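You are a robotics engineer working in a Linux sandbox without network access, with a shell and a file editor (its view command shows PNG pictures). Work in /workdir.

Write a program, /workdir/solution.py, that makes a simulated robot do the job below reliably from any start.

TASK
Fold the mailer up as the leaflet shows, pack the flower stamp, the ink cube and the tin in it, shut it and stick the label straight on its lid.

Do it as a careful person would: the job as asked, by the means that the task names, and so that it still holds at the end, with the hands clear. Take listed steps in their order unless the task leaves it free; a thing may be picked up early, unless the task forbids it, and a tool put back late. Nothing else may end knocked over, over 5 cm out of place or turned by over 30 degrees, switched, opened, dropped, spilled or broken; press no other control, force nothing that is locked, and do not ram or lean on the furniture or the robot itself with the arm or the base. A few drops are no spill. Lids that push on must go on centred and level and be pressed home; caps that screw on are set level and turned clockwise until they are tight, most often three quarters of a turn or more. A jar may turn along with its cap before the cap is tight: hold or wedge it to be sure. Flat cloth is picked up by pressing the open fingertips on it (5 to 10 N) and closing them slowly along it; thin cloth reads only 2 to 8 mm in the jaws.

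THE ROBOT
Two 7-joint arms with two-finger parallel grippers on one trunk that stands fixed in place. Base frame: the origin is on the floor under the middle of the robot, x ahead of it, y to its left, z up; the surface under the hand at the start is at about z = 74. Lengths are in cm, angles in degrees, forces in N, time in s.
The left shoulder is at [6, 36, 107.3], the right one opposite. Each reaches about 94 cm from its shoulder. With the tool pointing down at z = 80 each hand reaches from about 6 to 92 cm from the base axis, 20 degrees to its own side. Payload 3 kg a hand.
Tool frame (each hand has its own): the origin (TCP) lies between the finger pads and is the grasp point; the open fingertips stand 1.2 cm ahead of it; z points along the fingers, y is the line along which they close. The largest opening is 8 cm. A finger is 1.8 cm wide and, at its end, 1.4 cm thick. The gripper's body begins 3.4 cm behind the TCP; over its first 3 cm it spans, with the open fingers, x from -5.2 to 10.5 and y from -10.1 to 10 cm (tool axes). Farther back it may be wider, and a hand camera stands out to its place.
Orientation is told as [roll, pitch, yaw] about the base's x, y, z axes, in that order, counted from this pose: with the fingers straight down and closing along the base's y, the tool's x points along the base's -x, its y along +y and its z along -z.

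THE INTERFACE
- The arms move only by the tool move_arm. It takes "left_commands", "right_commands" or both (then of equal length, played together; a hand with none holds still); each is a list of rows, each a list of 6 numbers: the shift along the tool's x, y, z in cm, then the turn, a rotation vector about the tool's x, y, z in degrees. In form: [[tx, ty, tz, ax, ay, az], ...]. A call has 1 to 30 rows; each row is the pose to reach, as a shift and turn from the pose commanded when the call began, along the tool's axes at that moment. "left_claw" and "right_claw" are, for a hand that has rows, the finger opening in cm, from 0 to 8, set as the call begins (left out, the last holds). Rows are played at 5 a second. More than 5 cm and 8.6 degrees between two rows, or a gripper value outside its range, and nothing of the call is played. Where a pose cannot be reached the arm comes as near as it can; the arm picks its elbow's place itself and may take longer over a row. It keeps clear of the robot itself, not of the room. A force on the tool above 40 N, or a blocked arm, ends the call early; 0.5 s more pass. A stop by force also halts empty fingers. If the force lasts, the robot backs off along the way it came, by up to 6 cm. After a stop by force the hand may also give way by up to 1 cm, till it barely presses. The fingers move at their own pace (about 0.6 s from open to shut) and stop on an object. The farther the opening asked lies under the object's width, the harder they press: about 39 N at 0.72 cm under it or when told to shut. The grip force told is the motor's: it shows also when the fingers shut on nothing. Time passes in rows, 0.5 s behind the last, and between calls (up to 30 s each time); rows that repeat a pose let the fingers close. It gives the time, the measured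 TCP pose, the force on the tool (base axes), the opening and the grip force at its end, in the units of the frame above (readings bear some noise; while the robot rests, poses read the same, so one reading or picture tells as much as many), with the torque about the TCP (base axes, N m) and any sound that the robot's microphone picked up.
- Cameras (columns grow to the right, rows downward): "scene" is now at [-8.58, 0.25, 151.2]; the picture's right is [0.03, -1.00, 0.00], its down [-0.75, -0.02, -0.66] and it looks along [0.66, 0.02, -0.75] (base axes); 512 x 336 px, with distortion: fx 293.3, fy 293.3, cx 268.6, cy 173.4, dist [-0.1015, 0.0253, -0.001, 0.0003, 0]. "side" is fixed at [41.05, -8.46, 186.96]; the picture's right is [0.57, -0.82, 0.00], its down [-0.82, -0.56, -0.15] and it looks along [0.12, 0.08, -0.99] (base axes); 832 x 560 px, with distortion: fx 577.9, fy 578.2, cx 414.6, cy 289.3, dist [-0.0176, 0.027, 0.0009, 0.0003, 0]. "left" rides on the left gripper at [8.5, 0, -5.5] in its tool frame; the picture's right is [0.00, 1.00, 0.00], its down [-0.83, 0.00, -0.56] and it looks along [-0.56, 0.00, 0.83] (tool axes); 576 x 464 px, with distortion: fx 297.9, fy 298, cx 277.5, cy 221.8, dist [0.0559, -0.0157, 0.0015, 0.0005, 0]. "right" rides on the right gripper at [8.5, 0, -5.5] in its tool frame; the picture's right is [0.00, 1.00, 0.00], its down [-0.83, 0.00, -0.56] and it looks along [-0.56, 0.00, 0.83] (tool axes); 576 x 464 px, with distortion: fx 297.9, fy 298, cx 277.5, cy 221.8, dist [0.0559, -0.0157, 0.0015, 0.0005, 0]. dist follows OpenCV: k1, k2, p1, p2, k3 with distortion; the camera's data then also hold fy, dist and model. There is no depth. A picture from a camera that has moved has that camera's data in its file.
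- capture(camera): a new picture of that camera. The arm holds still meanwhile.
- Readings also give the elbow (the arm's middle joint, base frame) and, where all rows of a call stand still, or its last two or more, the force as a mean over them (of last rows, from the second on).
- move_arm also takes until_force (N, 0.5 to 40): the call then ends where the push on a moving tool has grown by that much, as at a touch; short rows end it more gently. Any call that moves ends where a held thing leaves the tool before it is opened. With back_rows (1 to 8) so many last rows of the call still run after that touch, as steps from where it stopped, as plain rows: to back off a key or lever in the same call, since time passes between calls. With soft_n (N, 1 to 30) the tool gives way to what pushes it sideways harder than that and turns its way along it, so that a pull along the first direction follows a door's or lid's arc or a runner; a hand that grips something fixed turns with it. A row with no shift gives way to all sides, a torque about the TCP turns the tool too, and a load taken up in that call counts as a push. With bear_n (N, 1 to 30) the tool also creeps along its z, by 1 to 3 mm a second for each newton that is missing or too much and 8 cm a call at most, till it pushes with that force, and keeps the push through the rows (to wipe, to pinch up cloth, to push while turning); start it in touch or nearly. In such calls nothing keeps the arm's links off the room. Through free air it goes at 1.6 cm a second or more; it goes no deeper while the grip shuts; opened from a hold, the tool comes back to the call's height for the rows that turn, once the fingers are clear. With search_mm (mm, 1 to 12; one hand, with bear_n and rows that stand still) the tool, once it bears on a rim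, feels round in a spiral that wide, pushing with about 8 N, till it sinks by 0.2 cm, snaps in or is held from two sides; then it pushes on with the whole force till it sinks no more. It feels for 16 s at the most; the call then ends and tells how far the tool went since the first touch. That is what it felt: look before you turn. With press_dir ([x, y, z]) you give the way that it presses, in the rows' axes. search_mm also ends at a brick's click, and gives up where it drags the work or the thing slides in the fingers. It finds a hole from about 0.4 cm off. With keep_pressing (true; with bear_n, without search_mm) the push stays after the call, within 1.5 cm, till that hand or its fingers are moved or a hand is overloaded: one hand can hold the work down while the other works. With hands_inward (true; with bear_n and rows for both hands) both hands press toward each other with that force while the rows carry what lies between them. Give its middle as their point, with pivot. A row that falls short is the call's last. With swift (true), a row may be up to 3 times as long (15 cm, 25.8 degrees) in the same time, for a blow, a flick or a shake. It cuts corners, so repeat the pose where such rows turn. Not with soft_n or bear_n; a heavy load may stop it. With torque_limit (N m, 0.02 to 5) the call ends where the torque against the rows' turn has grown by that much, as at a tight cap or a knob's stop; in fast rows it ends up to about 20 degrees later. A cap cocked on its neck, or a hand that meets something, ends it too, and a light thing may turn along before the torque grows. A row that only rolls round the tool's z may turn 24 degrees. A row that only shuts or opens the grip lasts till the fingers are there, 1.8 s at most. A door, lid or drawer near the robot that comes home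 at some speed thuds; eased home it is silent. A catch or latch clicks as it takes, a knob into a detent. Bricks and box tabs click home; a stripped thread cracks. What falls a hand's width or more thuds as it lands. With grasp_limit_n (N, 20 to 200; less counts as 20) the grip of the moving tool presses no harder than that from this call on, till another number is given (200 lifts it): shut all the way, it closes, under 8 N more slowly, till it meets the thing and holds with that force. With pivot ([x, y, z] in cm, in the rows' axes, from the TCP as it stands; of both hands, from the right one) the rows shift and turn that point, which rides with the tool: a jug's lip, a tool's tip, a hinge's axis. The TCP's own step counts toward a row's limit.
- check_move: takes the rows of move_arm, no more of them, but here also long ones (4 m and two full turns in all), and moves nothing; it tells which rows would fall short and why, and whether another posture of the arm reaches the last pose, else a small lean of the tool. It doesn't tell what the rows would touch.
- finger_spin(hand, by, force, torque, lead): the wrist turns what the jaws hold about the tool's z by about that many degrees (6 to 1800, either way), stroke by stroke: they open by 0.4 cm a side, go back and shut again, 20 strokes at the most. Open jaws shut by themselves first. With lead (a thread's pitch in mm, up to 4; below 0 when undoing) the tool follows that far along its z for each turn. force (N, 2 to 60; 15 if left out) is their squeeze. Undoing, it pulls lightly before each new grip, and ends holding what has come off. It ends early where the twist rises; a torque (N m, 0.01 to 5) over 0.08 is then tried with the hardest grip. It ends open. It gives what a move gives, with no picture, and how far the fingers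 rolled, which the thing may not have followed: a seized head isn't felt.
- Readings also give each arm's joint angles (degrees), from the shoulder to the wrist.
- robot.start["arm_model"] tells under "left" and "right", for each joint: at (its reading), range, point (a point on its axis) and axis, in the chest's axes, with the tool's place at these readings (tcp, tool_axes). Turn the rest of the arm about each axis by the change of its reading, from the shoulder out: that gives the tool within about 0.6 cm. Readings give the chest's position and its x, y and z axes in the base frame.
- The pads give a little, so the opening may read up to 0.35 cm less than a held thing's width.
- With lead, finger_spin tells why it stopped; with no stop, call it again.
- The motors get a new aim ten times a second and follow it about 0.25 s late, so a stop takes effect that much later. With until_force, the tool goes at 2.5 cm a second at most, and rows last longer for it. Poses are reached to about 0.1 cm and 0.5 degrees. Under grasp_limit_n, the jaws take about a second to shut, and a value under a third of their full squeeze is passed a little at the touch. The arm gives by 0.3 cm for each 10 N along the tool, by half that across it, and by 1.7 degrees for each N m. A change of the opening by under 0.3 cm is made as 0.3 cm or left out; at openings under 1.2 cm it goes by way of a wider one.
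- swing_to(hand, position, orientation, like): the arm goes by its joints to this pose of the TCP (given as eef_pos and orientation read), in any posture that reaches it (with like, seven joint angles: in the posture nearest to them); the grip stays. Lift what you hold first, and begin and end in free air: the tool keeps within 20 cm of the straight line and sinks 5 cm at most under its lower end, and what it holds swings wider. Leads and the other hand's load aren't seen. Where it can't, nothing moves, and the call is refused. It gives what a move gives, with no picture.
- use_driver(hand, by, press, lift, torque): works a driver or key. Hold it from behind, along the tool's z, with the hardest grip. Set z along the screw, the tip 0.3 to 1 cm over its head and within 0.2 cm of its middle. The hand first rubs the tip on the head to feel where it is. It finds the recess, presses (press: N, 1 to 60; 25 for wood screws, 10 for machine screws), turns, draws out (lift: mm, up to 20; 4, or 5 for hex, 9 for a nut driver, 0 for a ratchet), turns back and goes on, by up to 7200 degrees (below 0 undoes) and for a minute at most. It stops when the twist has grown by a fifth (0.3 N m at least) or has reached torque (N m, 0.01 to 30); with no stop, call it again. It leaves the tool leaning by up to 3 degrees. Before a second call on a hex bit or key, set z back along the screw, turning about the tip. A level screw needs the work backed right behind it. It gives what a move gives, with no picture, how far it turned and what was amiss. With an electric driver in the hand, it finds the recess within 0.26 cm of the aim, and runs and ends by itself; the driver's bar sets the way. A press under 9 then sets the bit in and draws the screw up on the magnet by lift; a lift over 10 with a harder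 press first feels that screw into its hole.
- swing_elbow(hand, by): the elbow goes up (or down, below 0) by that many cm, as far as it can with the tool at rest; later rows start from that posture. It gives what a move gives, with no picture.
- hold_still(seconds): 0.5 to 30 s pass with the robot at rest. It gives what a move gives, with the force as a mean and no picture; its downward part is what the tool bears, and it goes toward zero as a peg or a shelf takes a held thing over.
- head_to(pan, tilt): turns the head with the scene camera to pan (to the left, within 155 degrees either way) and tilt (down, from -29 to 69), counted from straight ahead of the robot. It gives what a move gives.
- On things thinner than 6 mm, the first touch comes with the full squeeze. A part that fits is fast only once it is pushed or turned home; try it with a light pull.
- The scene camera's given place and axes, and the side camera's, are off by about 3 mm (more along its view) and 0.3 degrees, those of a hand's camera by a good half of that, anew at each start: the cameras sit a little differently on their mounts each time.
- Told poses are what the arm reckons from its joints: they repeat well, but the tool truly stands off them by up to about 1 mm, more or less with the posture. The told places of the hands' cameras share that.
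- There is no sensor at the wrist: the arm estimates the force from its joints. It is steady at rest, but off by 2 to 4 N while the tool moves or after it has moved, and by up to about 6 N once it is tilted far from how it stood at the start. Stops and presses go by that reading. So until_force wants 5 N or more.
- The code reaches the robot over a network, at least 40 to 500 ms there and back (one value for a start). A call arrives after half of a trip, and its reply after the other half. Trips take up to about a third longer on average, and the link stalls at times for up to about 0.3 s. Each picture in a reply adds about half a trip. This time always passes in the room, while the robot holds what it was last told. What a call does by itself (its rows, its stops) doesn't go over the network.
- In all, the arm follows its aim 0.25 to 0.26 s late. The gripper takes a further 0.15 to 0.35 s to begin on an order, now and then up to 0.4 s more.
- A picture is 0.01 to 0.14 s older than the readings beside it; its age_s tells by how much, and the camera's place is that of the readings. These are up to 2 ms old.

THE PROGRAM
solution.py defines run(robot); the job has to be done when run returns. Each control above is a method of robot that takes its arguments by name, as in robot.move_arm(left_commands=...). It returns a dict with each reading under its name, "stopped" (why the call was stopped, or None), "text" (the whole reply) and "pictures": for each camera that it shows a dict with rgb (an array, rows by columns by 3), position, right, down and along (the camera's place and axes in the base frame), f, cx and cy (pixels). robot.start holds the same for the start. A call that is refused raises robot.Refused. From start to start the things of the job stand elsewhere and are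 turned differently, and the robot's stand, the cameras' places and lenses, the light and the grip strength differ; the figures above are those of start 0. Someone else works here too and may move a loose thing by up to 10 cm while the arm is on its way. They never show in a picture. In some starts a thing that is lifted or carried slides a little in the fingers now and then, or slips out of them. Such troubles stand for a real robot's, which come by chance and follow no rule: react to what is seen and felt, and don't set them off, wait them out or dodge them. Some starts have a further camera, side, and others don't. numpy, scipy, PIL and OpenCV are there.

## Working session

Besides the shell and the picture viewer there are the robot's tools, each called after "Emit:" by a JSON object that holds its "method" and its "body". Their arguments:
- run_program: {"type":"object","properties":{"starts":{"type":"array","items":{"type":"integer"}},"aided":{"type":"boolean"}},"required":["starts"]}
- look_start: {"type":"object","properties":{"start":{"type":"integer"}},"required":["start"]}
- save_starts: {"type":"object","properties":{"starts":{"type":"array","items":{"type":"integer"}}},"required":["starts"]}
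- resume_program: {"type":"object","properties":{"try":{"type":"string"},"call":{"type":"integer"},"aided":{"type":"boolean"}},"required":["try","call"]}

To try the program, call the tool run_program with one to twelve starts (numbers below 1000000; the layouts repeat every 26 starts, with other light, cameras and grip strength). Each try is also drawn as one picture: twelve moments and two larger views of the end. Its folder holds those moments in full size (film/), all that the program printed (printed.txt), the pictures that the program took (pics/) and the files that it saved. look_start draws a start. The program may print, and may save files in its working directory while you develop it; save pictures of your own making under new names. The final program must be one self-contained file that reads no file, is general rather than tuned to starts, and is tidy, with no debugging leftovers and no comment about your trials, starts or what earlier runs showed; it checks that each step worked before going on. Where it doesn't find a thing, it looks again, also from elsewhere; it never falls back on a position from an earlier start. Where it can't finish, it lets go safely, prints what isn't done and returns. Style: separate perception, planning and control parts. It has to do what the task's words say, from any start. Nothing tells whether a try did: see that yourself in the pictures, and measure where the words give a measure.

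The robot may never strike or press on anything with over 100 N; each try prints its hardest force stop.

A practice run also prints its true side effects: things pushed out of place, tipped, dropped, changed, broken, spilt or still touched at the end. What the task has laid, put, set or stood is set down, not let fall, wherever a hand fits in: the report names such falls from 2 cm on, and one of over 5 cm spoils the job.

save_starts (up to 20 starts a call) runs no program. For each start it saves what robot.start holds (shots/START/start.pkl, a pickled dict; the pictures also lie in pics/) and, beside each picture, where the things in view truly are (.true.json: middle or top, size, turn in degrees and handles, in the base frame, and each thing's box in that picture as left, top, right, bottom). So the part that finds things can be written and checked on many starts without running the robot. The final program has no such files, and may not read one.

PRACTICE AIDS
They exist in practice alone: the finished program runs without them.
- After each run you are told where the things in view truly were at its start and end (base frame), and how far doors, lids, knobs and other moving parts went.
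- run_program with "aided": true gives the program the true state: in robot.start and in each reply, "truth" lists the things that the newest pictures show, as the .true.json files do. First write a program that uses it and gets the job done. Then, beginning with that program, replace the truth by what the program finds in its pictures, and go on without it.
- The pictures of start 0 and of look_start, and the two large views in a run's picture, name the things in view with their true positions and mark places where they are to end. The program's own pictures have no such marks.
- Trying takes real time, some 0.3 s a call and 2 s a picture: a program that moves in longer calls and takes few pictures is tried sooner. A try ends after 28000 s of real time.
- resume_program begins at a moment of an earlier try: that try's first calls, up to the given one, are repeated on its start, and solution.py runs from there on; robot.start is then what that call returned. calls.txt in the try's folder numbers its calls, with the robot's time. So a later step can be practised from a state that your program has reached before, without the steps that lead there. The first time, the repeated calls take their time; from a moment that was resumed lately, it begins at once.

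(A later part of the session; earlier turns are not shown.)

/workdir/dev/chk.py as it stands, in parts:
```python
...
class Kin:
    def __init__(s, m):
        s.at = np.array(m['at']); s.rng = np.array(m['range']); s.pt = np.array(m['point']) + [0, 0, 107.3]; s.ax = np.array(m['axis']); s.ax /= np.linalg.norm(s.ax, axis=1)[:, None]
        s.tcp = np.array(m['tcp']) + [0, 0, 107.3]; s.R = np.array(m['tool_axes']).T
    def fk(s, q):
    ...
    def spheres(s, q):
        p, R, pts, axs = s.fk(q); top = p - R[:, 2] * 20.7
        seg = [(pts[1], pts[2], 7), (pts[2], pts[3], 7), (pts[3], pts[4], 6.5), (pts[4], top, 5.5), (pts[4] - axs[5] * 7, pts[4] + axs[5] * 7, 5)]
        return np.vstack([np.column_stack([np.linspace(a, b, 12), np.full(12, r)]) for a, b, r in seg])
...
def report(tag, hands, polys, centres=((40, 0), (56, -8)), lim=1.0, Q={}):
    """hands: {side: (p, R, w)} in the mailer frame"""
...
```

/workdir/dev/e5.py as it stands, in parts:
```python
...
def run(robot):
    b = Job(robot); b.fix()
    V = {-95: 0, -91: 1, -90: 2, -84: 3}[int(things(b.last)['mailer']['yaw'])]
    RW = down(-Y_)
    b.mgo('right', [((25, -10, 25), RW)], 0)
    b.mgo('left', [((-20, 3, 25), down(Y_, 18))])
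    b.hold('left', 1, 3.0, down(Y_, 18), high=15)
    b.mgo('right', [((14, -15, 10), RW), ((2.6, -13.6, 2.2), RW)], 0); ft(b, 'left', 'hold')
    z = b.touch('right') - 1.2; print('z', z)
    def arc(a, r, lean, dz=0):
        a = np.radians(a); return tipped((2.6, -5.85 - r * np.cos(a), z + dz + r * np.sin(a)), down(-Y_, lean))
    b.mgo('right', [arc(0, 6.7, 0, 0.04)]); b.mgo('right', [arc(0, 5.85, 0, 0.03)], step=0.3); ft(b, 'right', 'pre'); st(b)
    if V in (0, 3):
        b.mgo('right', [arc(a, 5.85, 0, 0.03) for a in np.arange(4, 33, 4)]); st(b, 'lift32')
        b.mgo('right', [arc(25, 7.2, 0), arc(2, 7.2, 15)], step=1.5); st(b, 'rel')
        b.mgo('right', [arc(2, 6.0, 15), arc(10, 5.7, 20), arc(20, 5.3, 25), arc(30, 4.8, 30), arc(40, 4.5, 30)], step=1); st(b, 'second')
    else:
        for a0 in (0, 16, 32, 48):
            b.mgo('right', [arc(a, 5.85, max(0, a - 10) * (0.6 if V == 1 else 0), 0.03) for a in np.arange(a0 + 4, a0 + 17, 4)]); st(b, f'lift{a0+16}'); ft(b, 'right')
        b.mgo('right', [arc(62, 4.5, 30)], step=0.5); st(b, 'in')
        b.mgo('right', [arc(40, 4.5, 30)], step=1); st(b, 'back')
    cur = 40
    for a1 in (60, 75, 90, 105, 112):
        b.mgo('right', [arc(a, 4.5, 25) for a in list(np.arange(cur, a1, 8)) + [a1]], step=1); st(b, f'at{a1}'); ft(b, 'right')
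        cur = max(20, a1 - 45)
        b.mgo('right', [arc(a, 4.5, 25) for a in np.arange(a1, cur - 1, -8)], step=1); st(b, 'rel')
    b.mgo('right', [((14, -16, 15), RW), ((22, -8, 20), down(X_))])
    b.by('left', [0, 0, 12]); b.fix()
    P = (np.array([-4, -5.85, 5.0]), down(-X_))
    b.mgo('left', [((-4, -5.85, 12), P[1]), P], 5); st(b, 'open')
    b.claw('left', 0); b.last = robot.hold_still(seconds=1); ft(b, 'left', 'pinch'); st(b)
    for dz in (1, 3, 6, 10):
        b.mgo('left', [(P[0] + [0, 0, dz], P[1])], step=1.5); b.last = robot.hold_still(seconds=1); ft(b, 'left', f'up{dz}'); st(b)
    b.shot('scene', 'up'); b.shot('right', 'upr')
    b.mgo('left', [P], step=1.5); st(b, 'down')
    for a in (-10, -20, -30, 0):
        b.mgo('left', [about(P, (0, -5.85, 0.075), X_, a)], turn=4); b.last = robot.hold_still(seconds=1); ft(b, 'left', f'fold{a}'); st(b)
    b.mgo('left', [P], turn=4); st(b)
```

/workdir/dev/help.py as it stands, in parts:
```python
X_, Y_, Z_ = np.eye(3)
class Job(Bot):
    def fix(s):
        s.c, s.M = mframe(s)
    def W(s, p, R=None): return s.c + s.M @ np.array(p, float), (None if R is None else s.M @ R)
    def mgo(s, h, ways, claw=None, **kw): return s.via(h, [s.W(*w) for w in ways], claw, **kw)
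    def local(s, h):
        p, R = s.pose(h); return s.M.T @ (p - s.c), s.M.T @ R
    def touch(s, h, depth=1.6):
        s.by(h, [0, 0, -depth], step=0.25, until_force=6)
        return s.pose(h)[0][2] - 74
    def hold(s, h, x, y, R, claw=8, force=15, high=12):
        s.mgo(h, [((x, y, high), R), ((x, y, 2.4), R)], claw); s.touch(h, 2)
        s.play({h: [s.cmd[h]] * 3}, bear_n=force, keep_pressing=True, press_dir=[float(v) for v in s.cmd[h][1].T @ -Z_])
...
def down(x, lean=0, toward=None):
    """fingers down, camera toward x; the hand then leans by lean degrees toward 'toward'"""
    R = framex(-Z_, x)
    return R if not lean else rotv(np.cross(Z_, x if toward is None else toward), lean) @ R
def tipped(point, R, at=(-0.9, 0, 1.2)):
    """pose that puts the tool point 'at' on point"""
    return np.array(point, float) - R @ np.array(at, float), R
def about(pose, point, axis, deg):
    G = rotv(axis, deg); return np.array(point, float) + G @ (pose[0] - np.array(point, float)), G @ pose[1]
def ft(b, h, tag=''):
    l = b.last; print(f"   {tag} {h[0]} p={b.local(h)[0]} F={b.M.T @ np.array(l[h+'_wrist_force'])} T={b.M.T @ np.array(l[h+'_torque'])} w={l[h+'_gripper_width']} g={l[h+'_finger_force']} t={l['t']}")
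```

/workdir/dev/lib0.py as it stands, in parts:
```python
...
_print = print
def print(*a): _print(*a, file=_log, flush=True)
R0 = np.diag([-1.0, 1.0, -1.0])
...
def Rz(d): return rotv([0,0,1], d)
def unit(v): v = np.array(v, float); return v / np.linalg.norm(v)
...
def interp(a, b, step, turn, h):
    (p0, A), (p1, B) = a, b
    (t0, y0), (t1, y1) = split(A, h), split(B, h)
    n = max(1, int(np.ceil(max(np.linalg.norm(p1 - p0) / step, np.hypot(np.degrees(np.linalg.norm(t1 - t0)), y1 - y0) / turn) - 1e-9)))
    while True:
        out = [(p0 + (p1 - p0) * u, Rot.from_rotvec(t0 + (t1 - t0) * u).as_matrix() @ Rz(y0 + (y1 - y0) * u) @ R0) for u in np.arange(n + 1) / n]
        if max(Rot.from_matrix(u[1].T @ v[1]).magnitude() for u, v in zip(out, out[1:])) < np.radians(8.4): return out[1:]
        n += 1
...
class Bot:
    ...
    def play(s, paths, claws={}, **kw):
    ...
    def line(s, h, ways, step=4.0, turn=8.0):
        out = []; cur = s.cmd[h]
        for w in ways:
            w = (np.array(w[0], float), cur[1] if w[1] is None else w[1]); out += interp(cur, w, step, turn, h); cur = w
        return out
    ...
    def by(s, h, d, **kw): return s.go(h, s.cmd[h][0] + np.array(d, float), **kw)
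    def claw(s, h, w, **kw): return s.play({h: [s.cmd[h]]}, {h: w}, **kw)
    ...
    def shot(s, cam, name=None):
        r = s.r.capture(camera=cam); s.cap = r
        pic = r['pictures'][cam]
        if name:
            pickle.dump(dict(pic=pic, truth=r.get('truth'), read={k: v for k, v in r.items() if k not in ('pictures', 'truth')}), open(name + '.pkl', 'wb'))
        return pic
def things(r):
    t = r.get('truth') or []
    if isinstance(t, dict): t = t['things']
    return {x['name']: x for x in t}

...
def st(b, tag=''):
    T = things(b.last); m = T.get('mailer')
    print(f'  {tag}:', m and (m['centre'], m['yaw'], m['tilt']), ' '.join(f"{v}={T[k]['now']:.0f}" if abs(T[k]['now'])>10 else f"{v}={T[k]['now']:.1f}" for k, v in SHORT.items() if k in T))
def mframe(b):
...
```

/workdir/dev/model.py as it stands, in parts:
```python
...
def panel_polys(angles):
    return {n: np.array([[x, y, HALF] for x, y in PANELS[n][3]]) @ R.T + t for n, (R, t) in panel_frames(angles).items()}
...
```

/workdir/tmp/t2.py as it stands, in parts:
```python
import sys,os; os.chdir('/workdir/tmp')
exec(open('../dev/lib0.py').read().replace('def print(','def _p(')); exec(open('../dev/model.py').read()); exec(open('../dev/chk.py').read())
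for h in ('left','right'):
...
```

```bash
cd /workdir && python3 - <<'E'
s=open('dev/chk.py').read()
s=s.replace("(pts[4] - axs[5] * 7, pts[4] + axs[5] * 7, 5)]","(pts[4], pts[4] + axs[5] * s.side * 8, 5), (pts[4] + axs[5] * s.side * 8, pts[4] + axs[5] * s.side * 8 + (pts[3] - pts[4]) * 0.4, 3.5)]")
s=s.replace("s.tcp = np.array(m['tcp'])","s.side = -np.sign(s.pt[0][1]) * np.sign(s.ax[5][1]); s.tcp = np.array(m['tcp'])")
open('dev/chk.py','w').write(s)
s=open('dev/e5.py').read()
s=s.replace("{-95: 0, -91: 1, -90: 2, -84: 3}","{-13: 0, -26: 1, -19: 2, -91: 3}")
s=s.replace("""    b.mgo('right', [((25, -10, 25), RW)], 0)
    b.mgo('left', [((-20, 3, 25), down(Y_, 18))])
    b.hold('left', 1, 3.0, down(Y_, 18), high=15)
    b.mgo('right', [((14, -15, 10), RW), ((2.6, -13.6, 2.2), RW)], 0)""","""    out = b.M.T @ unit([0.3, 1, 0]); RH = down(out, 28)
    b.mgo('right', [(b.M.T @ [0, -25, 25], RW)], 0)
    b.mgo('left', [(b.M.T @ [0, 20, 25], RH)], 0)
    b.hold('left', *(np.array([2.6, 3.0]) - out[:2] * 0.2), RH, claw=0, high=15)
    b.mgo('right', [((4, -15, 15), RW), ((2.6, -13.6, 2.2), RW)], 0)""")
s=s.replace("for a1 in (60, 75, 90, 105, 112):","for a1 in (60, 75) if V == 3 else (60, 75, 90, 105, 112):")
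s=s.replace("b.mgo('right', [((14, -16, 15), RW), ((22, -8, 20), down(X_))])","b.mgo('right', [((4, -16, 15), RW), (b.M.T @ [0, -30, 25], down(-Y_))])")
s=s.replace("P = (np.array([-4, -5.85, 5.0]), down(-X_))","F = things(b.last).get('mailer front wall', {'now': 90})['now']; P = about((np.array([-4, -5.85, 5.0]), down(-X_)), (0, -5.85, 0.075), X_, 90 - F)")
s=s.replace("b.mgo('left', [((-4, -5.85, 12), P[1]), P], 5)","b.mgo('left', [(P[0] - 7 * P[1][:, 2], P[1]), P], 5)")
open('dev/e5.py','w').write(s)
E
cat > tmp/t.py <<'E'
import sys,os; os.chdir('/workdir/tmp')
exec(open('../dev/lib0.py').read().replace('def print(','def _p(')); exec(open('../dev/model.py').read()); exec(open('../dev/help.py').read()); exec(open('../dev/chk.py').read())
def arc(a, r, lean):
    a = np.radians(a); return (*tipped((2.6, -5.85 - r * np.cos(a), r * np.sin(a)), down(-Y_, lean)),0)
for yaw in (-90,-20):
  MA=Rz(yaw); out=MA.T@unit([0.3,1,0])
  H=(np.array([2.6,3,1.6]),down(out,28),0)
  for a,r,l in ((0,6,0),(30,6,0),(64,5.85,0),(75,4.5,25),(112,4.5,25)):
    report(f'{a}',{'left':H,'right':arc(a,r,l)},panel_polys({'F':a}),centres=((49,0),(56,-8)))
E
python3 tmp/t.py; cat dev/lib0.py dev/model.py dev/help.py dev/e5.py > solution.py
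```

```text
0 l.finger|table 0.12 l.finger|base -0.03 r.finger|table 0.00 r.finger|F 0.00 hands 1.4 [arms 0.6] [arms -0.7]
30 l.finger|table 0.12 l.finger|base -0.03 r.finger|F -0.01 hands 1.8 [arms -0.5] [arms -1.6]
64 l.finger|table 0.12 l.finger|base -0.03 r.finger|F -0.04 hands 1.2 [arms -2.7] [arms -3.1]
75 l.finger|table 0.12 l.finger|base -0.03 l.body|F 0.56 r.finger|F -0.06 hands 1.7 [arms 3.2] [arms 2.9]
112 l.finger|table 0.12 l.finger|base -0.03 l.body|F -0.07 r.finger|F -0.05 hands 0.1 [arms 1.2] [arms 0.5]
0 l.finger|table 0.12 l.finger|base -0.03 r.finger|table 0.00 r.finger|F 0.00 hands 7.6 [arms 5.8] [arms 7.2]
30 l.finger|table 0.12 l.finger|base -0.03 r.finger|F -0.01 hands 6.8 [arms 4.7] [arms 6.3]
64 l.finger|table 0.12 l.finger|base -0.03 r.finger|F -0.04 hands 5.0 [arms 2.3] [arms 4.5]
75 l.finger|table 0.12 l.finger|base -0.03 r.finger|F -0.06 hands 6.2 [arms 9.4] [arms 7.1]
112 l.finger|table 0.12 l.finger|base -0.03 r.finger|F -0.05 hands 3.6 [arms 6.9] [arms 4.8]
```

Emit:
{"method": "run_program", "body": {"starts": [5,20], "aided": true}}

```text
start 5: the program ran to its end; ended at 51 s after 25 calls; force stops 1, the hardest at 40 N; side effects: none; picture: runs/013_start5/film.png
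truly, at the start (base frame, cm): mailer middle [54.8, -21.4, 74.1], turned -13.0 degrees; flower stamp middle [63.0, 15.7, 75.8], turned -111.0 degrees; mailer inside top [54.9, -21.0, 74.2], turned -13.0 degrees; ink cube middle [55.4, 19.2, 75.8], turned -121.0 degrees; tin middle [47.9, 22.7, 75.7], turned -115.0 degrees; label middle [59.8, -49.3, 81.5], turned -66.0 degrees; project board middle [55.4, 19.2, 74.4], turned -115.0 degrees; mailer tuck flap middle [60.8, 4.2, 74.1], turned to -0.0 degrees (shut 90.0, open 0.0); label feeder middle [63.8, -47.6, 77.7], turned -66.0 degrees; mailer front wall middle [52.7, -30.1, 74.1], turned to 0.0 degrees (shut 90.0, open 0.0); mailer right front ear middle [63.4, -32.5, 74.1], turned to -0.0 degrees (shut 90.0, open 0.0); mailer left lid wing middle [49.0, -1.7, 74.1], turned to 0.0 degrees (shut 90.0, open 0.0); mailer lid middle [58.8, -4.1, 74.1], turned to 0.0 degrees (shut 90.0, open 0.0); mailer right outer wall middle [66.2, -24.1, 74.1], turned to -0.0 degrees (shut 90.0, open 0.0); mailer right wall top middle [69.4, -24.9, 74.1], turned to 0.0 degrees (shut 90.0, open 0.0); mailer left front ear middle [42.1, -27.5, 74.1], turned to -0.0 degrees (shut 90.0, open 0.0)
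truly, at the end (base frame, cm): mailer middle [55.3, -19.5, 74.1], turned -13.0 degrees; flower stamp middle [63.0, 15.7, 75.8], turned -111.0 degrees; mailer inside top [55.4, -19.1, 74.2], turned -13.0 degrees; ink cube middle [55.4, 19.2, 75.8], turned -121.0 degrees; tin middle [47.9, 22.7, 75.7], turned -115.0 degrees; label middle [59.8, -49.3, 81.5], turned -66.0 degrees; mailer front wall middle [53.3, -28.1, 75.0], turned to 17.9 degrees (shut 90.0, open 0.0); mailer left front ear middle [42.7, -25.5, 75.0], turned to -0.0 degrees (shut 90.0, open 0.0); mailer right front ear middle [64.0, -30.4, 75.0], turned to 0.0 degrees (shut 90.0, open 0.0); mailer left outer wall middle [43.9, -16.9, 74.1], turned to 0.0 degrees (shut 90.0, open 0.0); mailer right outer wall middle [66.7, -22.2, 74.1], turned to 0.0 degrees (shut 90.0, open 0.0); mailer back wall middle [57.3, -10.8, 74.1], turned to 0.0 degrees (shut 90.0, open 0.0); mailer left wall top middle [40.7, -16.1, 74.1], turned to -0.0 degrees (shut 90.0, open 0.0); mailer right wall top middle [69.9, -22.9, 74.1], turned to -0.0 degrees (shut 90.0, open 0.0); mailer left back ear middle [46.6, -8.5, 74.1], turned to 0.0 degrees (shut 90.0, open 0.0); mailer right back ear middle [67.9, -13.4, 74.1], turned to 0.0 degrees (shut 90.0, open 0.0)
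truly, parts that move: mailer tuck flap turns from 90 (shut) to 0 (open) degrees: -0 at the start, -0 to -0 on the way, -0 at the end; mailer front wall turns from 90 (shut) to 0 (open) degrees: 0 at the start, 0 to 42.4 on the way, 17.9 at the end; mailer right front ear turns from 90 (shut) to 0 (open) degrees: -0 at the start, -0 to -0 on the way, 0 at the end; mailer left lid wing turns from 90 (shut) to 0 (open) degrees: 0 at the start, 0 to 0 on the way, 0 at the end; mailer lid turns from 90 (shut) to 0 (open) degrees: 0 at the start, 0 to 0 on the way, 0 at the end; mailer right outer wall turns from 90 (shut) to 0 (open) degrees: -0 at the start, -0 to 0.1 on the way, 0 at the end; mailer right wall top turns from 90 (shut) to 0 (open) degrees: 0 at the start, 0 to 0 on the way, -0 at the end; mailer left front ear turns from 90 (shut) to 0 (open) degrees: -0 at the start, -0 to -0 on the way, -0 at the end

start 20: the program ran to its end; ended at 84 s after 50 calls; force stops 10, the hardest at 71 N; side effects: none; picture: runs/013_start20/film.png
truly, at the start (base frame, cm): mailer middle [44.2, -1.1, 74.1], turned -26.0 degrees; flower stamp middle [44.3, 32.6, 75.8], turned 131.0 degrees; mailer inside top [44.4, -0.8, 74.2], turned -26.0 degrees; ink cube middle [50.9, 37.6, 75.8], turned 121.0 degrees; tin middle [57.6, 42.6, 75.7], turned 127.0 degrees; label middle [55.4, -30.2, 81.5], turned -114.0 degrees; project board middle [50.9, 37.6, 74.4], turned 127.0 degrees; label feeder middle [59.3, -31.9, 77.7], turned -114.0 degrees; mailer right inner wall middle [60.6, -9.3, 74.1], turned to 0.0 degrees (shut 90.0, open 0.0); leaflet middle [88.6, -4.4, 87.3], turned -79.0 degrees; mailer tuck flap middle [55.9, 22.4, 74.1], turned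 to -0.0 degrees (shut 90.0, open 0.0); mailer left lid wing middle [43.2, 19.4, 74.1], turned to 0.0 degrees (shut 90.0, open 0.0); mailer right wall top middle [57.7, -7.8, 74.1], turned to 0.0 degrees (shut 90.0, open 0.0); mailer right outer wall middle [54.7, -6.3, 74.1], turned to -0.0 degrees (shut 90.0, open 0.0); mailer lid middle [52.1, 14.8, 74.1], turned to 0.0 degrees (shut 90.0, open 0.0); mailer right front ear middle [50.1, -13.9, 74.1], turned to -0.0 degrees (shut 90.0, open 0.0)
truly, at the end (base frame, cm): mailer middle [44.4, -1.0, 74.1], turned -27.0 degrees; flower stamp middle [44.3, 32.6, 75.8], turned 131.0 degrees; mailer inside top [44.6, -0.7, 74.2], turned -27.0 degrees; ink cube middle [50.9, 37.6, 75.8], turned 121.0 degrees; tin middle [57.6, 42.6, 75.7], turned 127.0 degrees; label middle [55.4, -30.2, 81.5], turned -114.0 degrees; mailer front wall middle [40.4, -8.9, 74.6], turned to 10.3 degrees (shut 90.0, open 0.0); mailer left front ear middle [30.7, -3.9, 74.6], turned to 0.0 degrees (shut 90.0, open 0.0); mailer left outer wall middle [33.9, 4.3, 74.1], turned to 0.0 degrees (shut 90.0, open 0.0); mailer right front ear middle [50.2, -13.7, 74.6], turned to 0.0 degrees (shut 90.0, open 0.0); mailer left wall top middle [31.0, 5.8, 74.1], turned to -0.0 degrees (shut 90.0, open 0.0); mailer left inner wall middle [28.0, 7.2, 74.1], turned to -0.0 degrees (shut 90.0, open 0.0); mailer right outer wall middle [54.8, -6.3, 74.1], turned to 0.0 degrees (shut 90.0, open 0.0); mailer back wall middle [48.4, 7.0, 74.1], turned to 0.0 degrees (shut 90.0, open 0.0); mailer left back ear middle [38.6, 11.8, 74.1], turned to 0.0 degrees (shut 90.0, open 0.0); mailer right wall top middle [57.8, -7.8, 74.1], turned to -0.0 degrees (shut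 90.0, open 0.0)
truly, parts that move: mailer right inner wall turns from 90 (shut) to 0 (open) degrees: 0 at the start, 0 to 0 on the way, -0 at the end; mailer tuck flap turns from 90 (shut) to 0 (open) degrees: -0 at the start, -0 to -0 on the way, -0 at the end; mailer left lid wing turns from 90 (shut) to 0 (open) degrees: 0 at the start, 0 to 0 on the way, 0 at the end; mailer right wall top turns from 90 (shut) to 0 (open) degrees: 0 at the start, 0 to 0 on the way, -0 at the end; mailer right outer wall turns from 90 (shut) to 0 (open) degrees: -0 at the start, -0 to -0 on the way, 0 at the end; mailer lid turns from 90 (shut) to 0 (open) degrees: 0 at the start, 0 to 0 on the way, -0 at the end; mailer right front ear turns from 90 (shut) to 0 (open) degrees: -0 at the start, -0 to -0 on the way, 0 at the end; mailer front wall turns from 90 (shut) to 0 (open) degrees: 0 at the start, 0 to 29 on the way, 10.3 at the end
```

```bash
cd /workdir; ./L 1 125 ; ./L 2 110 | head -24
```

```text
/workdir/runs/013_start5 02:25:44
   >> ['touch']
   hold l p=[2.7  2.79 1.67] F=[-5.75  1.34 16.  ] T=[ 0.46 -0.04 -0.12] w=0.0 g=30.1 t=14.3
   >> ['touch']
z 0.03999999999999493
   pre r p=[  2.61 -12.9    1.27] F=[ 0.95 -8.09 -0.5 ] T=[-0.13 -0.01  0.07] w=0.0 g=30.7 t=18.4
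  : ([54.8, -21.5, 74.1], -13.0, 0) F=-0.0 B=0.0 lid=-0.0 Lo=0.0 Lfe=0.0 Lbe=0.0 Ro=0.0 Rt=-0.0 Rfe=0.0 Rbe=0.0
  lift32: ([54.9, -21.5, 74.1], -13.0, 0) F=31 B=0.0 lid=-0.0 Lo=0.0 Lfe=0.0 Lbe=0.0 Ro=0.0 Rt=-0.0 Rfe=0.0 Rbe=0.0
   >> ['stopped in row 5 (right hand): the force on the tool passed its limit at 40 N (the readings are from after the stop);
  rel: ([54.9, -21.5, 74.1], -13.0, 0) F=9.1 B=0.0 lid=0.0 Lo=0.0 Lfe=0.0 Lbe=0.0 Ro=0.0 Rt=-0.0 Rfe=0.0 Rbe=0.0
  second: ([55.3, -19.9, 74.2], -13.0, 1) F=29 B=1.1 Lo=0.0 Lfe=0.0 Lbe=0.0 Ro=0.1 Rt=0.0 Ri=-0.0 Rfe=0.0 Rbe=0.0
  at60: ([55.3, -19.5, 74.2], -13.0, 1) F=42 B=0.5 Lo=0.0 Lfe=0.0 Lbe=0.1 Ro=0.1 Rt=0.0 Ri=-0.0 Rfe=0.0 Rbe=0.0
    r p=[ 2.56 -9.5   4.64] F=[ 0.2  -3.55 -2.8 ] T=[ 0.16 -0.13  0.17] w=0.0 g=0.1 t=25.9
  rel: ([55.3, -19.5, 74.1], -13.0, 0) F=18 B=0.0 Lo=0.0 Lfe=0.0 Lbe=0.1 Ro=0.1 Rt=0.0 Ri=-0.0 Rfe=0.0 Rbe=0.0
  at75: ([55.3, -19.5, 74.1], -13.0, 0) F=18 B=0.0 Lo=0.0 Lfe=0.0 Lbe=0.0 Ro=0.1 Rt=0.0 Ri=-0.0 Rfe=0.0 Rbe=0.0
    r p=[ 2.55 -8.37  5.07] F=[ 0.57 -0.69 -1.8 ] T=[-0.01 -0.07  0.23] w=0.0 g=0.0 t=30.1
  rel: ([55.3, -19.5, 74.1], -13.0, 0) F=18 B=-0.0 Lo=0.0 Lfe=-0.0 Lbe=0.0 Ro=0.1 Rt=-0.0 Ri=-0.0 Rfe=0.0 Rbe=0.0
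  at90: ([55.3, -19.5, 74.1], -13.0, 0) F=18 B=0.0 Lo=0.0 Lfe=-0.0 Lbe=0.0 Ro=0.1 Rt=-0.0 Ri=-0.0 Rfe=0.0 Rbe=0.0
    r p=[ 2.62 -7.15  5.29] F=[-0.04 -1.14 -0.2 ] T=[-0.   -0.25  0.12] w=0.0 g=0.1 t=34.5
  rel: ([55.3, -19.5, 74.1], -13.0, 0) F=18 B=0.0 Lo=0.0 Lfe=-0.0 Lbe=0.0 Ro=0.1 Rt=-0.0 Ri=-0.0 Rfe=0.0 Rbe=0.0
  at105: ([55.3, -19.5, 74.1], -13.0, 0) F=18 B=0.0 Lo=0.0 Lfe=-0.0 Lbe=0.0 Ro=0.1 Rt=-0.0 Ri=-0.0 Rfe=0.0 Rbe=0.0
    r p=[ 2.57 -6.02  5.08] F=[-0.58 -0.13  0.  ] T=[ 0.01 -0.18  0.14] w=0.0 g=0.0 t=38.8
  rel: ([55.3, -19.5, 74.1], -13.0, 0) F=18 B=0.0 Lo=0.0 Lfe=-0.0 Lbe=0.0 Ro=0.1 Rt=-0.0 Ri=-0.0 Rfe=0.0 Rbe=0.0
  at112: ([55.3, -19.5, 74.1], -13.0, 0) F=18 B=0.0 Lo=0.0 Lfe=-0.0 Lbe=0.0 Ro=0.1 Rt=-0.0 Ri=-0.0 Rfe=0.0 Rbe=0.0
    r p=[ 2.63 -5.55  4.92] F=[-0.86 -0.71 -1.1 ] T=[ 0.14 -0.17  0.22] w=0.0 g=0.0 t=43.0
  rel: ([55.3, -19.5, 74.1], -13.0, 0) F=18 B=0.0 Lo=0.0 Lfe=-0.0 Lbe=0.0 Ro=0.1 Rt=-0.0 Ri=-0.0 Rfe=0.0 Rbe=0.0
SHORT left [ 49.03 -28.87  75.59] [ 53.92 -25.39  83.82]
   >> ['left hand out of reach, approached as far as the arm can: row 8 (row 8: the arm is stretched; short by 1.3 cm and 8.0
~~~^^^^^^^^^^^^^^^^^^^^^^^^^^^^^^^^^^^^^^^^
  File "solution.py", line 71, in via
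    return s.play({h: s.line(h, ways, step, turn)}, {} if claw is None else {h: claw}, **kw)
           ~~~~~~^^^^^^^^^^^^^^^^^^^^^^^^^^^^^^^^^^^^^^^^^^^^^^^^^^^^^^^^^^^^^^^^^^^^^^^^^^^
  File "solution.py", line 60, in play
    if 'out of reach' in s.last['text'] or 'blocked' in s.last['text']: raise Stuck([s.last[k + '_joint angles'] for k in ('l
                                                                        ^^^^^^^^^^^^^^^^^^^^^^^^^^^^^^^^^^^^^^^^^^^^^^^^^^^^^
<run_path>.Stuck: [[55.4, 77.8, -5.7, 25.2, -1.9, 84.7, -15.9], [-29.0, 0.0, 11.4, 131.5, 0.0, 48.6, -94.5]]

/workdir/runs/013_start20 02:25:44
   >> ['touch']
   hold l p=[2.65 2.77 1.7 ] F=[-3.11 -2.29 16.3 ] T=[-0.    0.21  0.11] w=0.0 g=24.2 t=13.6
   >> ['touch']
z 0.06999999999999607
   pre r p=[  2.7  -12.82   1.32] F=[-1.73 -8.08  0.  ] T=[-0.12 -0.14 -0.05] w=0.0 g=25.3 t=17.7
  : ([44.3, -1.1, 74.1], -27.0, 0) F=-0.0 B=0.0 lid=-0.0 Lo=0.0 Lfe=0.0 Lbe=0.0 Ro=0.0 Rt=-0.0 Rfe=0.0 Rbe=0.0
  lift16: ([44.3, -1.0, 74.1], -27.0, 0) F=14 B=0.0 lid=-0.0 Lo=0.0 Lfe=0.0 Lbe=0.0 Ro=0.0 Rt=-0.0 Rfe=0.0 Rbe
    r p=[  2.68 -12.71   2.77] F=[-4.42 -3.71 -2.8 ] T=[-0.34 -0.39 -0.05] w=0.0 g=25.4 t=19.2
  lift32: ([44.4, -1.0, 74.1], -27.0, 0) F=29 B=0.0 lid=-0.0 Lo=0.0 Lfe=0.0 Lbe=0.0 Ro=0.0 Rt=-0.0 Rfe=0.0 Rbe
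    r p=[  2.7  -12.21   4.18] F=[-1.2  -8.04  0.5 ] T=[ 0.12 -0.12 -0.16] w=0.0 g=25.2 t=20.7
  lift48: ([44.4, -1.0, 74.1], -27.0, 0) F=13 B=0.0 lid=-0.0 Lo=0.0 Lfe=0.0 Lbe=0.0 Ro=0.0 Rt=-0.0 Rfe=0.0 Rbe
    r p=[  2.6  -11.01   5.19] F=[-4.17 -1.03  0.7 ] T=[ 0.15 -0.28 -0.39] w=0.0 g=25.1 t=22.2
  lift64: ([44.4, -1.0, 74.1], -27.0, 0) F=13 B=0.0 lid=-0.0 Lo=0.0 Lfe=0.0 Lbe=0.0 Ro=0.0 Rt=-0.0 Rfe=0.0 Rbe
    r p=[ 2.68 -9.82  5.87] F=[-4.88 -0.71 -0.4 ] T=[-0.1  -0.35 -0.36] w=0.0 g=24.9 t=23.6
  in: ([44.4, -1.0, 74.1], -27.0, 0) F=13 B=0.0 lid=-0.0 Lo=0.0 Lfe=0.0 Lbe=0.0 Ro=0.0 Rt=-0.0 Rfe=0.0 Rbe=0.0
  back: ([44.4, -1.0, 74.1], -27.0, 0) F=13 B=0.0 lid=-0.0 Lo=0.0 Lfe=0.0 Lbe=0.0 Ro=0.0 Rt=-0.0 Rfe=0.0 Rbe=0
  at60: ([44.4, -1.0, 74.1], -27.0, 0) F=13 B=0.0 lid=-0.0 Lo=0.0 Lfe=0.0 Lbe=0.0 Ro=0.0 Rt=-0.0 Rfe=0.0 Rbe=0
    r p=[ 2.64 -9.37  4.69] F=[-3.86 -0.99 -2.2 ] T=[ 0.1  -0.37 -0.13] w=0.0 g=25.0 t=27.4
  rel: ([44.4, -1.0, 74.1], -27.0, 0) F=5.4 B=0.0 lid=-0.0 Lo=0.0 Lfe=0.0 Lbe=0.0 Ro=0.0 Rt=-0.0 Rfe=0.0 Rbe=0
  at75: ([44.4, -1.0, 74.1], -27.0, 0) F=10 B=0.0 lid=-0.0 Lo=0.0 Lfe=0.0 Lbe=0.0 Ro=0.0 Rt=-0.0 Rfe=0.0 Rbe=0
    r p=[ 2.71 -8.37  5.13] F=[-4.35 -0.9  -1.7 ] T=[ 0.17 -0.24 -0.25] w=0.0 g=24.7 t=31.5
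  rel: ([44.4, -1.0, 74.1], -27.0, 0) F=10 B=0.0 lid=-0.0 Lo=0.0 Lfe=0.0 Lbe=0.0 Ro=0.0 Rt=-0.0 Rfe=0.0 Rbe=0.
  at90: ([44.4, -1.0, 74.1], -27.0, 0) F=10 B=0.0 lid=-0.0 Lo=0.0 Lfe=0.0 Lbe=0.0 Ro=0.0 Rt=-0.0 Rfe=0.0 Rbe=0
```

```bash
cd /workdir && cat > dev/e5.py <<'E'
@guarded
def run(robot):
    b = Job(robot); b.fix()
    RW = down(-Y_)
    out = b.M.T @ unit([0.3, 1, 0]); RH = down(out, 28)
    b.play({'right': b.line('right', [b.W(b.M.T @ [0, -25, 25], RW)]), 'left': b.line('left', [b.W(b.M.T @ [0, 20, 25], RH)])}, {'left': 0, 'right': 0})
    b.hold('left', *(np.array([2.6, 3.5]) - out[:2] * 0.2), RH, claw=0, high=15)
    b.mgo('right', [((4, -15, 15), RW), ((2.6, -13.6, 2.2), RW)], 0)
    z = b.touch('right') - 1.2; print('z', z)
    def arc(a, r, lean, s=0, dz=0.03):
        a = np.radians(a); return tipped((2.6, -5.85 - r * np.cos(a), z + dz + r * np.sin(a)), down(-Y_, lean), (-0.9, 0, 1.2 - s))
    b.mgo('right', [arc(0, 6.7, 0)]); b.mgo('right', [arc(0, 5.85, 0)], step=0.3); ft(b, 'right', 'pre'); st(b)
    b.mgo('right', [arc(a, 5.85, 0) for a in np.arange(4, 33, 4)]); st(b, 'lift32')
    b.mgo('right', [arc(25, 7.2, 0), arc(1, 6.8, 0)], step=1.5); st(b, 'rel')
    b.mgo('right', [arc(8, 5.9, 0, 0.7), arc(14, 5.9, 0, 0.7), arc(20, 5.9, 7, 0.7), arc(26, 5.95, 14, 0.7), arc(32, 6.0, 21, 0.7), arc(38, 6.05, 28, 0.8), arc(46, 6.1, 30, 1.2), arc(60, 6.1, 30, 1.6)], step=1); st(b, 'second')
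    cur = 60
    for a1 in (60, 75, 90, 105, 120, 135, 150):
        if a1 == 135: b.by('left', [0, 10, 12])
        lean = lambda a: np.interp(a, [60, 120], [30, 5 if a1 > 120 else 25])
        b.mgo('right', [arc(a, 4.5, lean(a)) for a in list(np.arange(cur, a1, 8)) + [a1]], step=1); st(b, f'at{a1}'); ft(b, 'right')
        cur = a1 * 0.74 - 22
        b.mgo('right', [arc(a, 4.5, lean(a)) for a in np.linspace(a1, cur, 6)], step=1); st(b, 'rel')
    b.last = robot.hold_still(seconds=5); st(b, 'wait')
    b.by('right', [0, 0, 15]); b.mgo('right', [(b.M.T @ [0, -30, 25], RW)]); b.fix()
    F = things(b.last).get('mailer front wall', {'now': 90})['now']; P = about((np.array([-4, -5.85, 5.0]), down(-X_)), (0, -5.85, 0.075), X_, 90 - F)
    b.mgo('left', [(P[0] - 7 * P[1][:, 2], P[1]), P], 5); st(b, 'open')
    b.claw('left', 0); b.last = robot.hold_still(seconds=1); ft(b, 'left', 'pinch'); st(b)
    for dz in (1, 3, 6, 10):
        b.mgo('left', [(P[0] + [0, 0, dz], P[1])], step=1.5); b.last = robot.hold_still(seconds=1); ft(b, 'left', f'up{dz}'); st(b)
    b.shot('scene', 'up')
    b.mgo('left', [P], step=1.5); st(b, 'down')
E
sed -i 's/for k, v in SHORT.items() if k in T))/for k, v in SHORT.items() if k in T and abs(T[k]["now"]) > 0.25))/' dev/lib0.py
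cat dev/lib0.py dev/model.py dev/help.py dev/e5.py > solution.py
```

```text
(no output)
```

Emit:
{"method": "run_program", "body": {"starts": [20], "aided": true}}

```text
start 20: the program ran to its end; ended at 82 s after 42 calls; force stops 0; side effects: kit box front is still touched; picture: runs/014_start20/film.png
truly, at the start (base frame, cm): mailer middle [44.2, -1.1, 74.1], turned -26.0 degrees; flower stamp middle [44.3, 32.6, 75.8], turned 131.0 degrees; mailer inside top [44.4, -0.8, 74.2], turned -26.0 degrees; ink cube middle [50.9, 37.6, 75.8], turned 121.0 degrees; tin middle [57.6, 42.6, 75.7], turned 127.0 degrees; label middle [55.4, -30.2, 81.5], turned -114.0 degrees; project board middle [50.9, 37.6, 74.4], turned 127.0 degrees; label feeder middle [59.3, -31.9, 77.7], turned -114.0 degrees; mailer right inner wall middle [60.6, -9.3, 74.1], turned to 0.0 degrees (shut 90.0, open 0.0); leaflet middle [88.6, -4.4, 87.3], turned -79.0 degrees; mailer tuck flap middle [55.9, 22.4, 74.1], turned to -0.0 degrees (shut 90.0, open 0.0); mailer left lid wing middle [43.2, 19.4, 74.1], turned to 0.0 degrees (shut 90.0, open 0.0); mailer right wall top middle [57.7, -7.8, 74.1], turned to 0.0 degrees (shut 90.0, open 0.0); mailer right outer wall middle [54.7, -6.3, 74.1], turned to -0.0 degrees (shut 90.0, open 0.0); mailer lid middle [52.1, 14.8, 74.1], turned to 0.0 degrees (shut 90.0, open 0.0); mailer right front ear middle [50.1, -13.9, 74.1], turned to -0.0 degrees (shut 90.0, open 0.0)
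truly, at the end (base frame, cm): mailer middle [46.6, 2.1, 74.1], turned -21.0 degrees; flower stamp middle [44.1, 33.3, 75.8], turned 129.0 degrees; mailer inside top [46.8, 2.5, 74.2], turned -21.0 degrees; ink cube middle [50.9, 38.0, 75.8], turned 119.0 degrees; tin middle [57.7, 42.8, 75.7], turned 125.0 degrees; label middle [55.4, -30.2, 81.5], turned -114.0 degrees; mailer front wall middle [44.0, -4.8, 76.7], turned to 59.8 degrees (shut 90.0, open 0.0); mailer left front ear middle [33.8, -0.9, 76.6], turned to -0.0 degrees (shut 90.0, open 0.0); mailer left outer wall middle [35.7, 6.2, 74.1], turned to 0.1 degrees (shut 90.0, open 0.0); mailer left wall top middle [32.6, 7.4, 74.1], turned to -0.0 degrees (shut 90.0, open 0.0); mailer right front ear middle [54.2, -8.6, 76.6], turned to 0.0 degrees (shut 90.0, open 0.0); mailer left inner wall middle [29.5, 8.6, 74.1], turned to -0.0 degrees (shut 90.0, open 0.0); mailer back wall middle [49.8, 10.5, 74.1], turned to -0.1 degrees (shut 90.0, open 0.0); mailer right outer wall middle [57.6, -2.1, 74.1], turned to 0.0 degrees (shut 90.0, open 0.0); mailer left back ear middle [39.5, 14.2, 74.1], turned to 0.0 degrees (shut 90.0, open 0.0); mailer right wall top middle [60.7, -3.2, 74.1], turned to -0.0 degrees (shut 90.0, open 0.0)
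truly, parts that move: mailer right inner wall turns from 90 (shut) to 0 (open) degrees: 0 at the start, 0 to 0 on the way, -0 at the end; mailer tuck flap turns from 90 (shut) to 0 (open) degrees: -0 at the start, -0 to -0 on the way, -0 at the end; mailer left lid wing turns from 90 (shut) to 0 (open) degrees: 0 at the start, 0 to 0.2 on the way, 0.2 at the end; mailer right wall top turns from 90 (shut) to 0 (open) degrees: 0 at the start, 0 to 0 on the way, -0 at the end; mailer right outer wall turns from 90 (shut) to 0 (open) degrees: -0 at the start, -0 to 0.1 on the way, 0 at the end; mailer lid turns from 90 (shut) to 0 (open) degrees: 0 at the start, 0 to 0.1 on the way, 0 at the end; mailer right front ear turns from 90 (shut) to 0 (open) degrees: -0 at the start, -0 to -0 on the way, 0 at the end; mailer left back ear turns from 90 (shut) to 0 (open) degrees: 0 at the start, 0 to 0 on the way, 0 at the end
```

```bash
cd /workdir; ./L 1 125
```

```text
/workdir/runs/014_start20 02:31:19
   >> ['touch']
   >> ['touch']
z 0.050000000000000044
   pre r p=[  2.71 -12.88   1.28] F=[-2.57 -6.37  0.5 ] T=[-0.23 -0.26 -0.05] w=0.0 g=24.5 t=15.3
  : ([44.3, -1.1, 74.1], -27.0, 0) 
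  lift32: ([44.3, -1.0, 74.1], -27.0, 0) F=29
  rel: ([44.4, -1.0, 74.1], -27.0, 0) F=8.2
  second: ([44.4, -1.0, 74.1], -27.0, 0) F=59
  at60: ([44.4, -1.0, 74.1], -27.0, 0) F=59
    r p=[ 2.59 -9.53  4.6 ] F=[-3.86 -1.44  0.  ] T=[-0.06 -0.25 -0.34] w=0.0 g=23.6 t=22.3
  rel: ([44.4, -1.0, 74.1], -27.0, 0) F=33
  at75: ([44.4, -1.0, 74.1], -27.0, 0) F=74
    r p=[ 2.65 -8.47  5.08] F=[-2.92 -1.31 -1.4 ] T=[-0.03 -0.14 -0.43] w=0.0 g=24.0 t=26.4
  rel: ([44.4, -1.0, 74.1], -27.0, 0) F=40
  at90: ([44.4, -1.0, 74.1], -27.0, 0) F=89
    r p=[ 2.65 -7.25  5.27] F=[-2.68 -4.31 -1.7 ] T=[ 0.21 -0.2  -0.16] w=0.0 g=23.9 t=30.8
  rel: ([44.4, -1.0, 74.1], -27.0, 0) F=48
  at105: ([44.4, -1.0, 74.1], -27.0, 0) F=104
    r p=[ 2.68 -6.08  5.12] F=[-4.78 -4.11 -0.3 ] T=[ 0.15 -0.35 -0.23] w=0.0 g=23.3 t=35.1
  rel: ([44.4, -1.0, 74.1], -27.0, 0) F=57
  at120: ([44.4, -1.0, 74.1], -27.0, 0) F=119
    r p=[ 2.64 -5.    4.75] F=[-4.15 -4.03  0.1 ] T=[ 0.23 -0.62 -0.19] w=0.0 g=23.7 t=39.6
  rel: ([44.4, -1.0, 74.1], -27.0, 0) F=66
  at135: ([46.3, 1.7, 74.1], -23.0, 0) F=86
    r p=[ 2.69 -3.76  4.38] F=[-2.26 -1.99  0.5 ] T=[ 0.14 -0.19 -0.09] w=0.0 g=24.0 t=45.6
  rel: ([46.5, 1.7, 74.1], -23.0, 0) F=60
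  at150: ([46.7, 2.4, 74.1], -21.0, 0) F=86
    r p=[ 2.73 -2.93  3.59] F=[-2.15 -0.6   4.7 ] T=[-0.14 -0.17 -0.15] w=0.0 g=23.4 t=50.3
  rel: ([46.7, 2.4, 74.1], -21.0, 0) F=60
  wait: ([46.7, 2.4, 74.1], -21.0, 0) F=60
  open: ([46.7, 2.4, 74.1], -21.0, 0) F=60
   pinch l p=[-4.02 -8.31  3.85] F=[0.  0.  2.4] T=[0.29 0.09 0.01] w=0.18 g=33.3 t=68.5
  : ([46.6, 2.2, 74.1], -21.0, 0) F=59
   up1 l p=[-4.04 -8.31  4.64] F=[ 0.74 -0.25 -3.2 ] T=[0.16 0.18 0.1 ] w=0.18 g=33.0 t=71.0
  : ([46.6, 2.1, 74.7], -21.0, 2) F=58 B=0.4
   up3 l p=[-4.02 -8.27  6.71] F=[-0.51  0.77 -3.7 ] T=[0.17 0.06 0.06] w=0.18 g=32.8 t=73.7
  : ([46.6, 2.1, 76.4], -21.0, 5) F=55 B=0.4
   up6 l p=[-4.01 -8.27  9.7 ] F=[-0.6   0.73 -3.2 ] T=[ 0.17  0.2  -0.04] w=0.18 g=33.2 t=76.4
  : ([46.6, 2.1, 78.9], -21.0, 10) F=50 B=0.4
   up10 l p=[-4.   -8.28 13.69] F=[ 0.28  0.11 -2.9 ] T=[0.15 0.1  0.02] w=0.18 g=32.5 t=79.3
  : ([46.5, 1.9, 82.2], -21.0, 17) F=44 B=0.4
  down: ([46.6, 2.1, 74.1], -21.0, 0) F=60
```

```bash
cd /workdir && grep -n " 39.6" runs/014_start20/calls.txt; cat > dev/e6.py <<'E'
@guarded
def run(robot):
    b = Job(robot); b.fix(); z = 0.05
    def arc(a, r, lean, s=0, dz=0.03):
        a = np.radians(a); return tipped((2.6, -5.85 - r * np.cos(a), z + dz + r * np.sin(a)), down(-Y_, lean), (-0.9, 0, 1.2 - s))
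    def sweep(a0, a1, r=4.5, lean=25): b.mgo('right', [arc(a, r, lean) for a in np.linspace(a0, a1, 2 + int(abs(a1 - a0) / 9))], step=1)
    st(b, 'start')
    sweep(120, 45); st(b, 'rel'); sweep(45, 120)
    b.last = robot.hold_still(seconds=15); st(b, 'held')
    sweep(120, 45); st(b, 'rel after hold'); sweep(45, 135); st(b, 'at135')
    sweep(135, 50); st(b, 'rel'); sweep(50, 145); st(b, 'at145')
    b.by('left', [0, 12, 12]); st(b, 'holder gone'); b.fix()
    b.mgo('right', [(b.local('right')[0] + [0, 0, -1.0], None)], step=0.4); st(b, 'down1')
    b.by('right', [0, 0, -2.5], step=0.25, until_force=12); st(b, 'pressed'); ft(b, 'right')
    b.last = robot.hold_still(seconds=2); st(b)
    b.mgo('right', [(b.local('right')[0] + [0, -1, 4], None), (b.local('right')[0] + [0, -4, 9], None)], step=1); st(b, 'rel')
    b.last = robot.hold_still(seconds=5); st(b)
E
cat dev/lib0.py dev/model.py dev/help.py dev/e6.py > solution.py
```

```text
20:20 39.6 s move_arm
```

Emit:
{"method": "resume_program", "body": {"try": "runs/014_start20", "call": 20, "aided": true}}

```text
start 20: the program ran to its end; ended at 88 s after 13 calls; force stops 0; side effects: none; picture: runs/015_start20/film.png
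truly, at the start (base frame, cm): mailer middle [44.2, -1.1, 74.1], turned -26.0 degrees; flower stamp middle [44.3, 32.6, 75.8], turned 131.0 degrees; mailer inside top [44.4, -0.8, 74.2], turned -26.0 degrees; ink cube middle [50.9, 37.6, 75.8], turned 121.0 degrees; tin middle [57.6, 42.6, 75.7], turned 127.0 degrees; label middle [55.4, -30.2, 81.5], turned -114.0 degrees; project board middle [50.9, 37.6, 74.4], turned 127.0 degrees; label feeder middle [59.3, -31.9, 77.7], turned -114.0 degrees; mailer right inner wall middle [60.6, -9.3, 74.1], turned to 0.0 degrees (shut 90.0, open 0.0); leaflet middle [88.6, -4.4, 87.3], turned -79.0 degrees; mailer tuck flap middle [55.9, 22.4, 74.1], turned to -0.0 degrees (shut 90.0, open 0.0); mailer left lid wing middle [43.2, 19.4, 74.1], turned to 0.0 degrees (shut 90.0, open 0.0); mailer right wall top middle [57.7, -7.8, 74.1], turned to 0.0 degrees (shut 90.0, open 0.0); mailer right outer wall middle [54.7, -6.3, 74.1], turned to -0.0 degrees (shut 90.0, open 0.0); mailer lid middle [52.1, 14.8, 74.1], turned to 0.0 degrees (shut 90.0, open 0.0); mailer right front ear middle [50.1, -13.9, 74.1], turned to -0.0 degrees (shut 90.0, open 0.0)
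truly, at the end (base frame, cm): mailer middle [45.6, 1.5, 74.1], turned -26.0 degrees; flower stamp middle [44.3, 32.6, 75.8], turned 131.0 degrees; mailer inside top [45.8, 1.8, 74.2], turned -26.0 degrees; ink cube middle [50.9, 37.6, 75.8], turned 121.0 degrees; tin middle [57.6, 42.6, 75.7], turned 127.0 degrees; label middle [55.4, -30.2, 81.5], turned -114.0 degrees; mailer front wall middle [43.1, -3.9, 77.2], turned to 88.3 degrees (shut 90.0, open 0.0); mailer right front ear middle [52.7, -9.0, 77.0], turned to -10.4 degrees (shut 90.0, open 0.0); mailer back wall middle [49.5, 9.5, 74.1], turned to -0.0 degrees (shut 90.0, open 0.0); mailer lid middle [53.4, 17.5, 74.1], turned to 0.0 degrees (shut 90.0, open 0.0); mailer left back ear middle [39.6, 14.1, 74.1], turned to 0.0 degrees (shut 90.0, open 0.0); mailer left front ear middle [33.1, 0.4, 77.0], turned to -10.4 degrees (shut 90.0, open 0.0); mailer left lid wing middle [44.3, 22.0, 74.1], turned to 0.0 degrees (shut 90.0, open 0.0); mailer right outer wall middle [56.2, -3.6, 74.1], turned to 0.0 degrees (shut 90.0, open 0.0); mailer right back ear middle [59.3, 4.7, 74.1], turned to 0.0 degrees (shut 90.0, open 0.0); mailer left outer wall middle [35.1, 6.5, 74.1], turned to 0.0 degrees (shut 90.0, open 0.0)
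truly, parts that move: mailer right inner wall turns from 90 (shut) to 0 (open) degrees: 0 at the start, 0 to 0 on the way, -0 at the end; mailer tuck flap turns from 90 (shut) to 0 (open) degrees: -0 at the start, -0 to -0 on the way, -0 at the end; mailer left lid wing turns from 90 (shut) to 0 (open) degrees: 0 at the start, 0 to 0 on the way, 0 at the end; mailer right wall top turns from 90 (shut) to 0 (open) degrees: 0 at the start, 0 to 0 on the way, -0 at the end; mailer right outer wall turns from 90 (shut) to 0 (open) degrees: -0 at the start, -0 to 0.1 on the way, 0 at the end; mailer lid turns from 90 (shut) to 0 (open) degrees: 0 at the start, 0 to 0 on the way, 0 at the end; mailer right front ear turns from 90 (shut) to 0 (open) degrees: -0 at the start, -25.6 to -0 on the way, -10.4 at the end; mailer left back ear turns from 90 (shut) to 0 (open) degrees: 0 at the start, 0 to 0 on the way, 0 at the end
```

```bash
cd /workdir; ./L 1 125
```

```text
/workdir/runs/015_start20 02:36:19
  start: ([44.4, -1.0, 74.1], -27.0, 0) F=119
  rel: ([44.4, -1.0, 74.1], -27.0, 0) F=61
  held: ([44.4, -1.0, 74.1], -27.0, 0) F=122
  rel after hold: ([44.4, -1.0, 74.1], -27.0, 0) F=72
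  at135: ([44.4, -1.0, 74.1], -27.0, 0) F=137 Lfe=-0.3 Rfe=-0.4
  rel: ([44.4, -1.0, 74.1], -27.0, 0) F=75 Lfe=-0.3 Rfe=-0.4
  at145: ([44.4, -1.0, 74.1], -27.0, 0) F=145 Lfe=-11 Rfe=-11
  holder gone: ([44.5, -0.9, 74.1], -27.0, 0) F=146 Lfe=-11 Rfe=-11
  down1: ([44.5, -0.9, 74.1], -27.0, 0) F=151 Lfe=-18 Rfe=-18
   >> ['touch']
  pressed: ([44.6, -0.7, 74.1], -27.0, 0) F=151 Lfe=-26 Rfe=-26
    r p=[ 2.58 -3.19  3.05] F=[-4.01 -1.37  5.6 ] T=[-0.06 -0.31 -0.19] w=0.0 g=23.6 t=76.5
  : ([44.6, -0.7, 74.1], -27.0, 0) F=151 Lfe=-26 Rfe=-26
  rel: ([45.6, 1.5, 74.1], -26.0, 0) F=88 Lfe=-10 Rfe=-10
  : ([45.6, 1.5, 74.1], -26.0, 0) F=88 Lfe=-10 Rfe=-10
```

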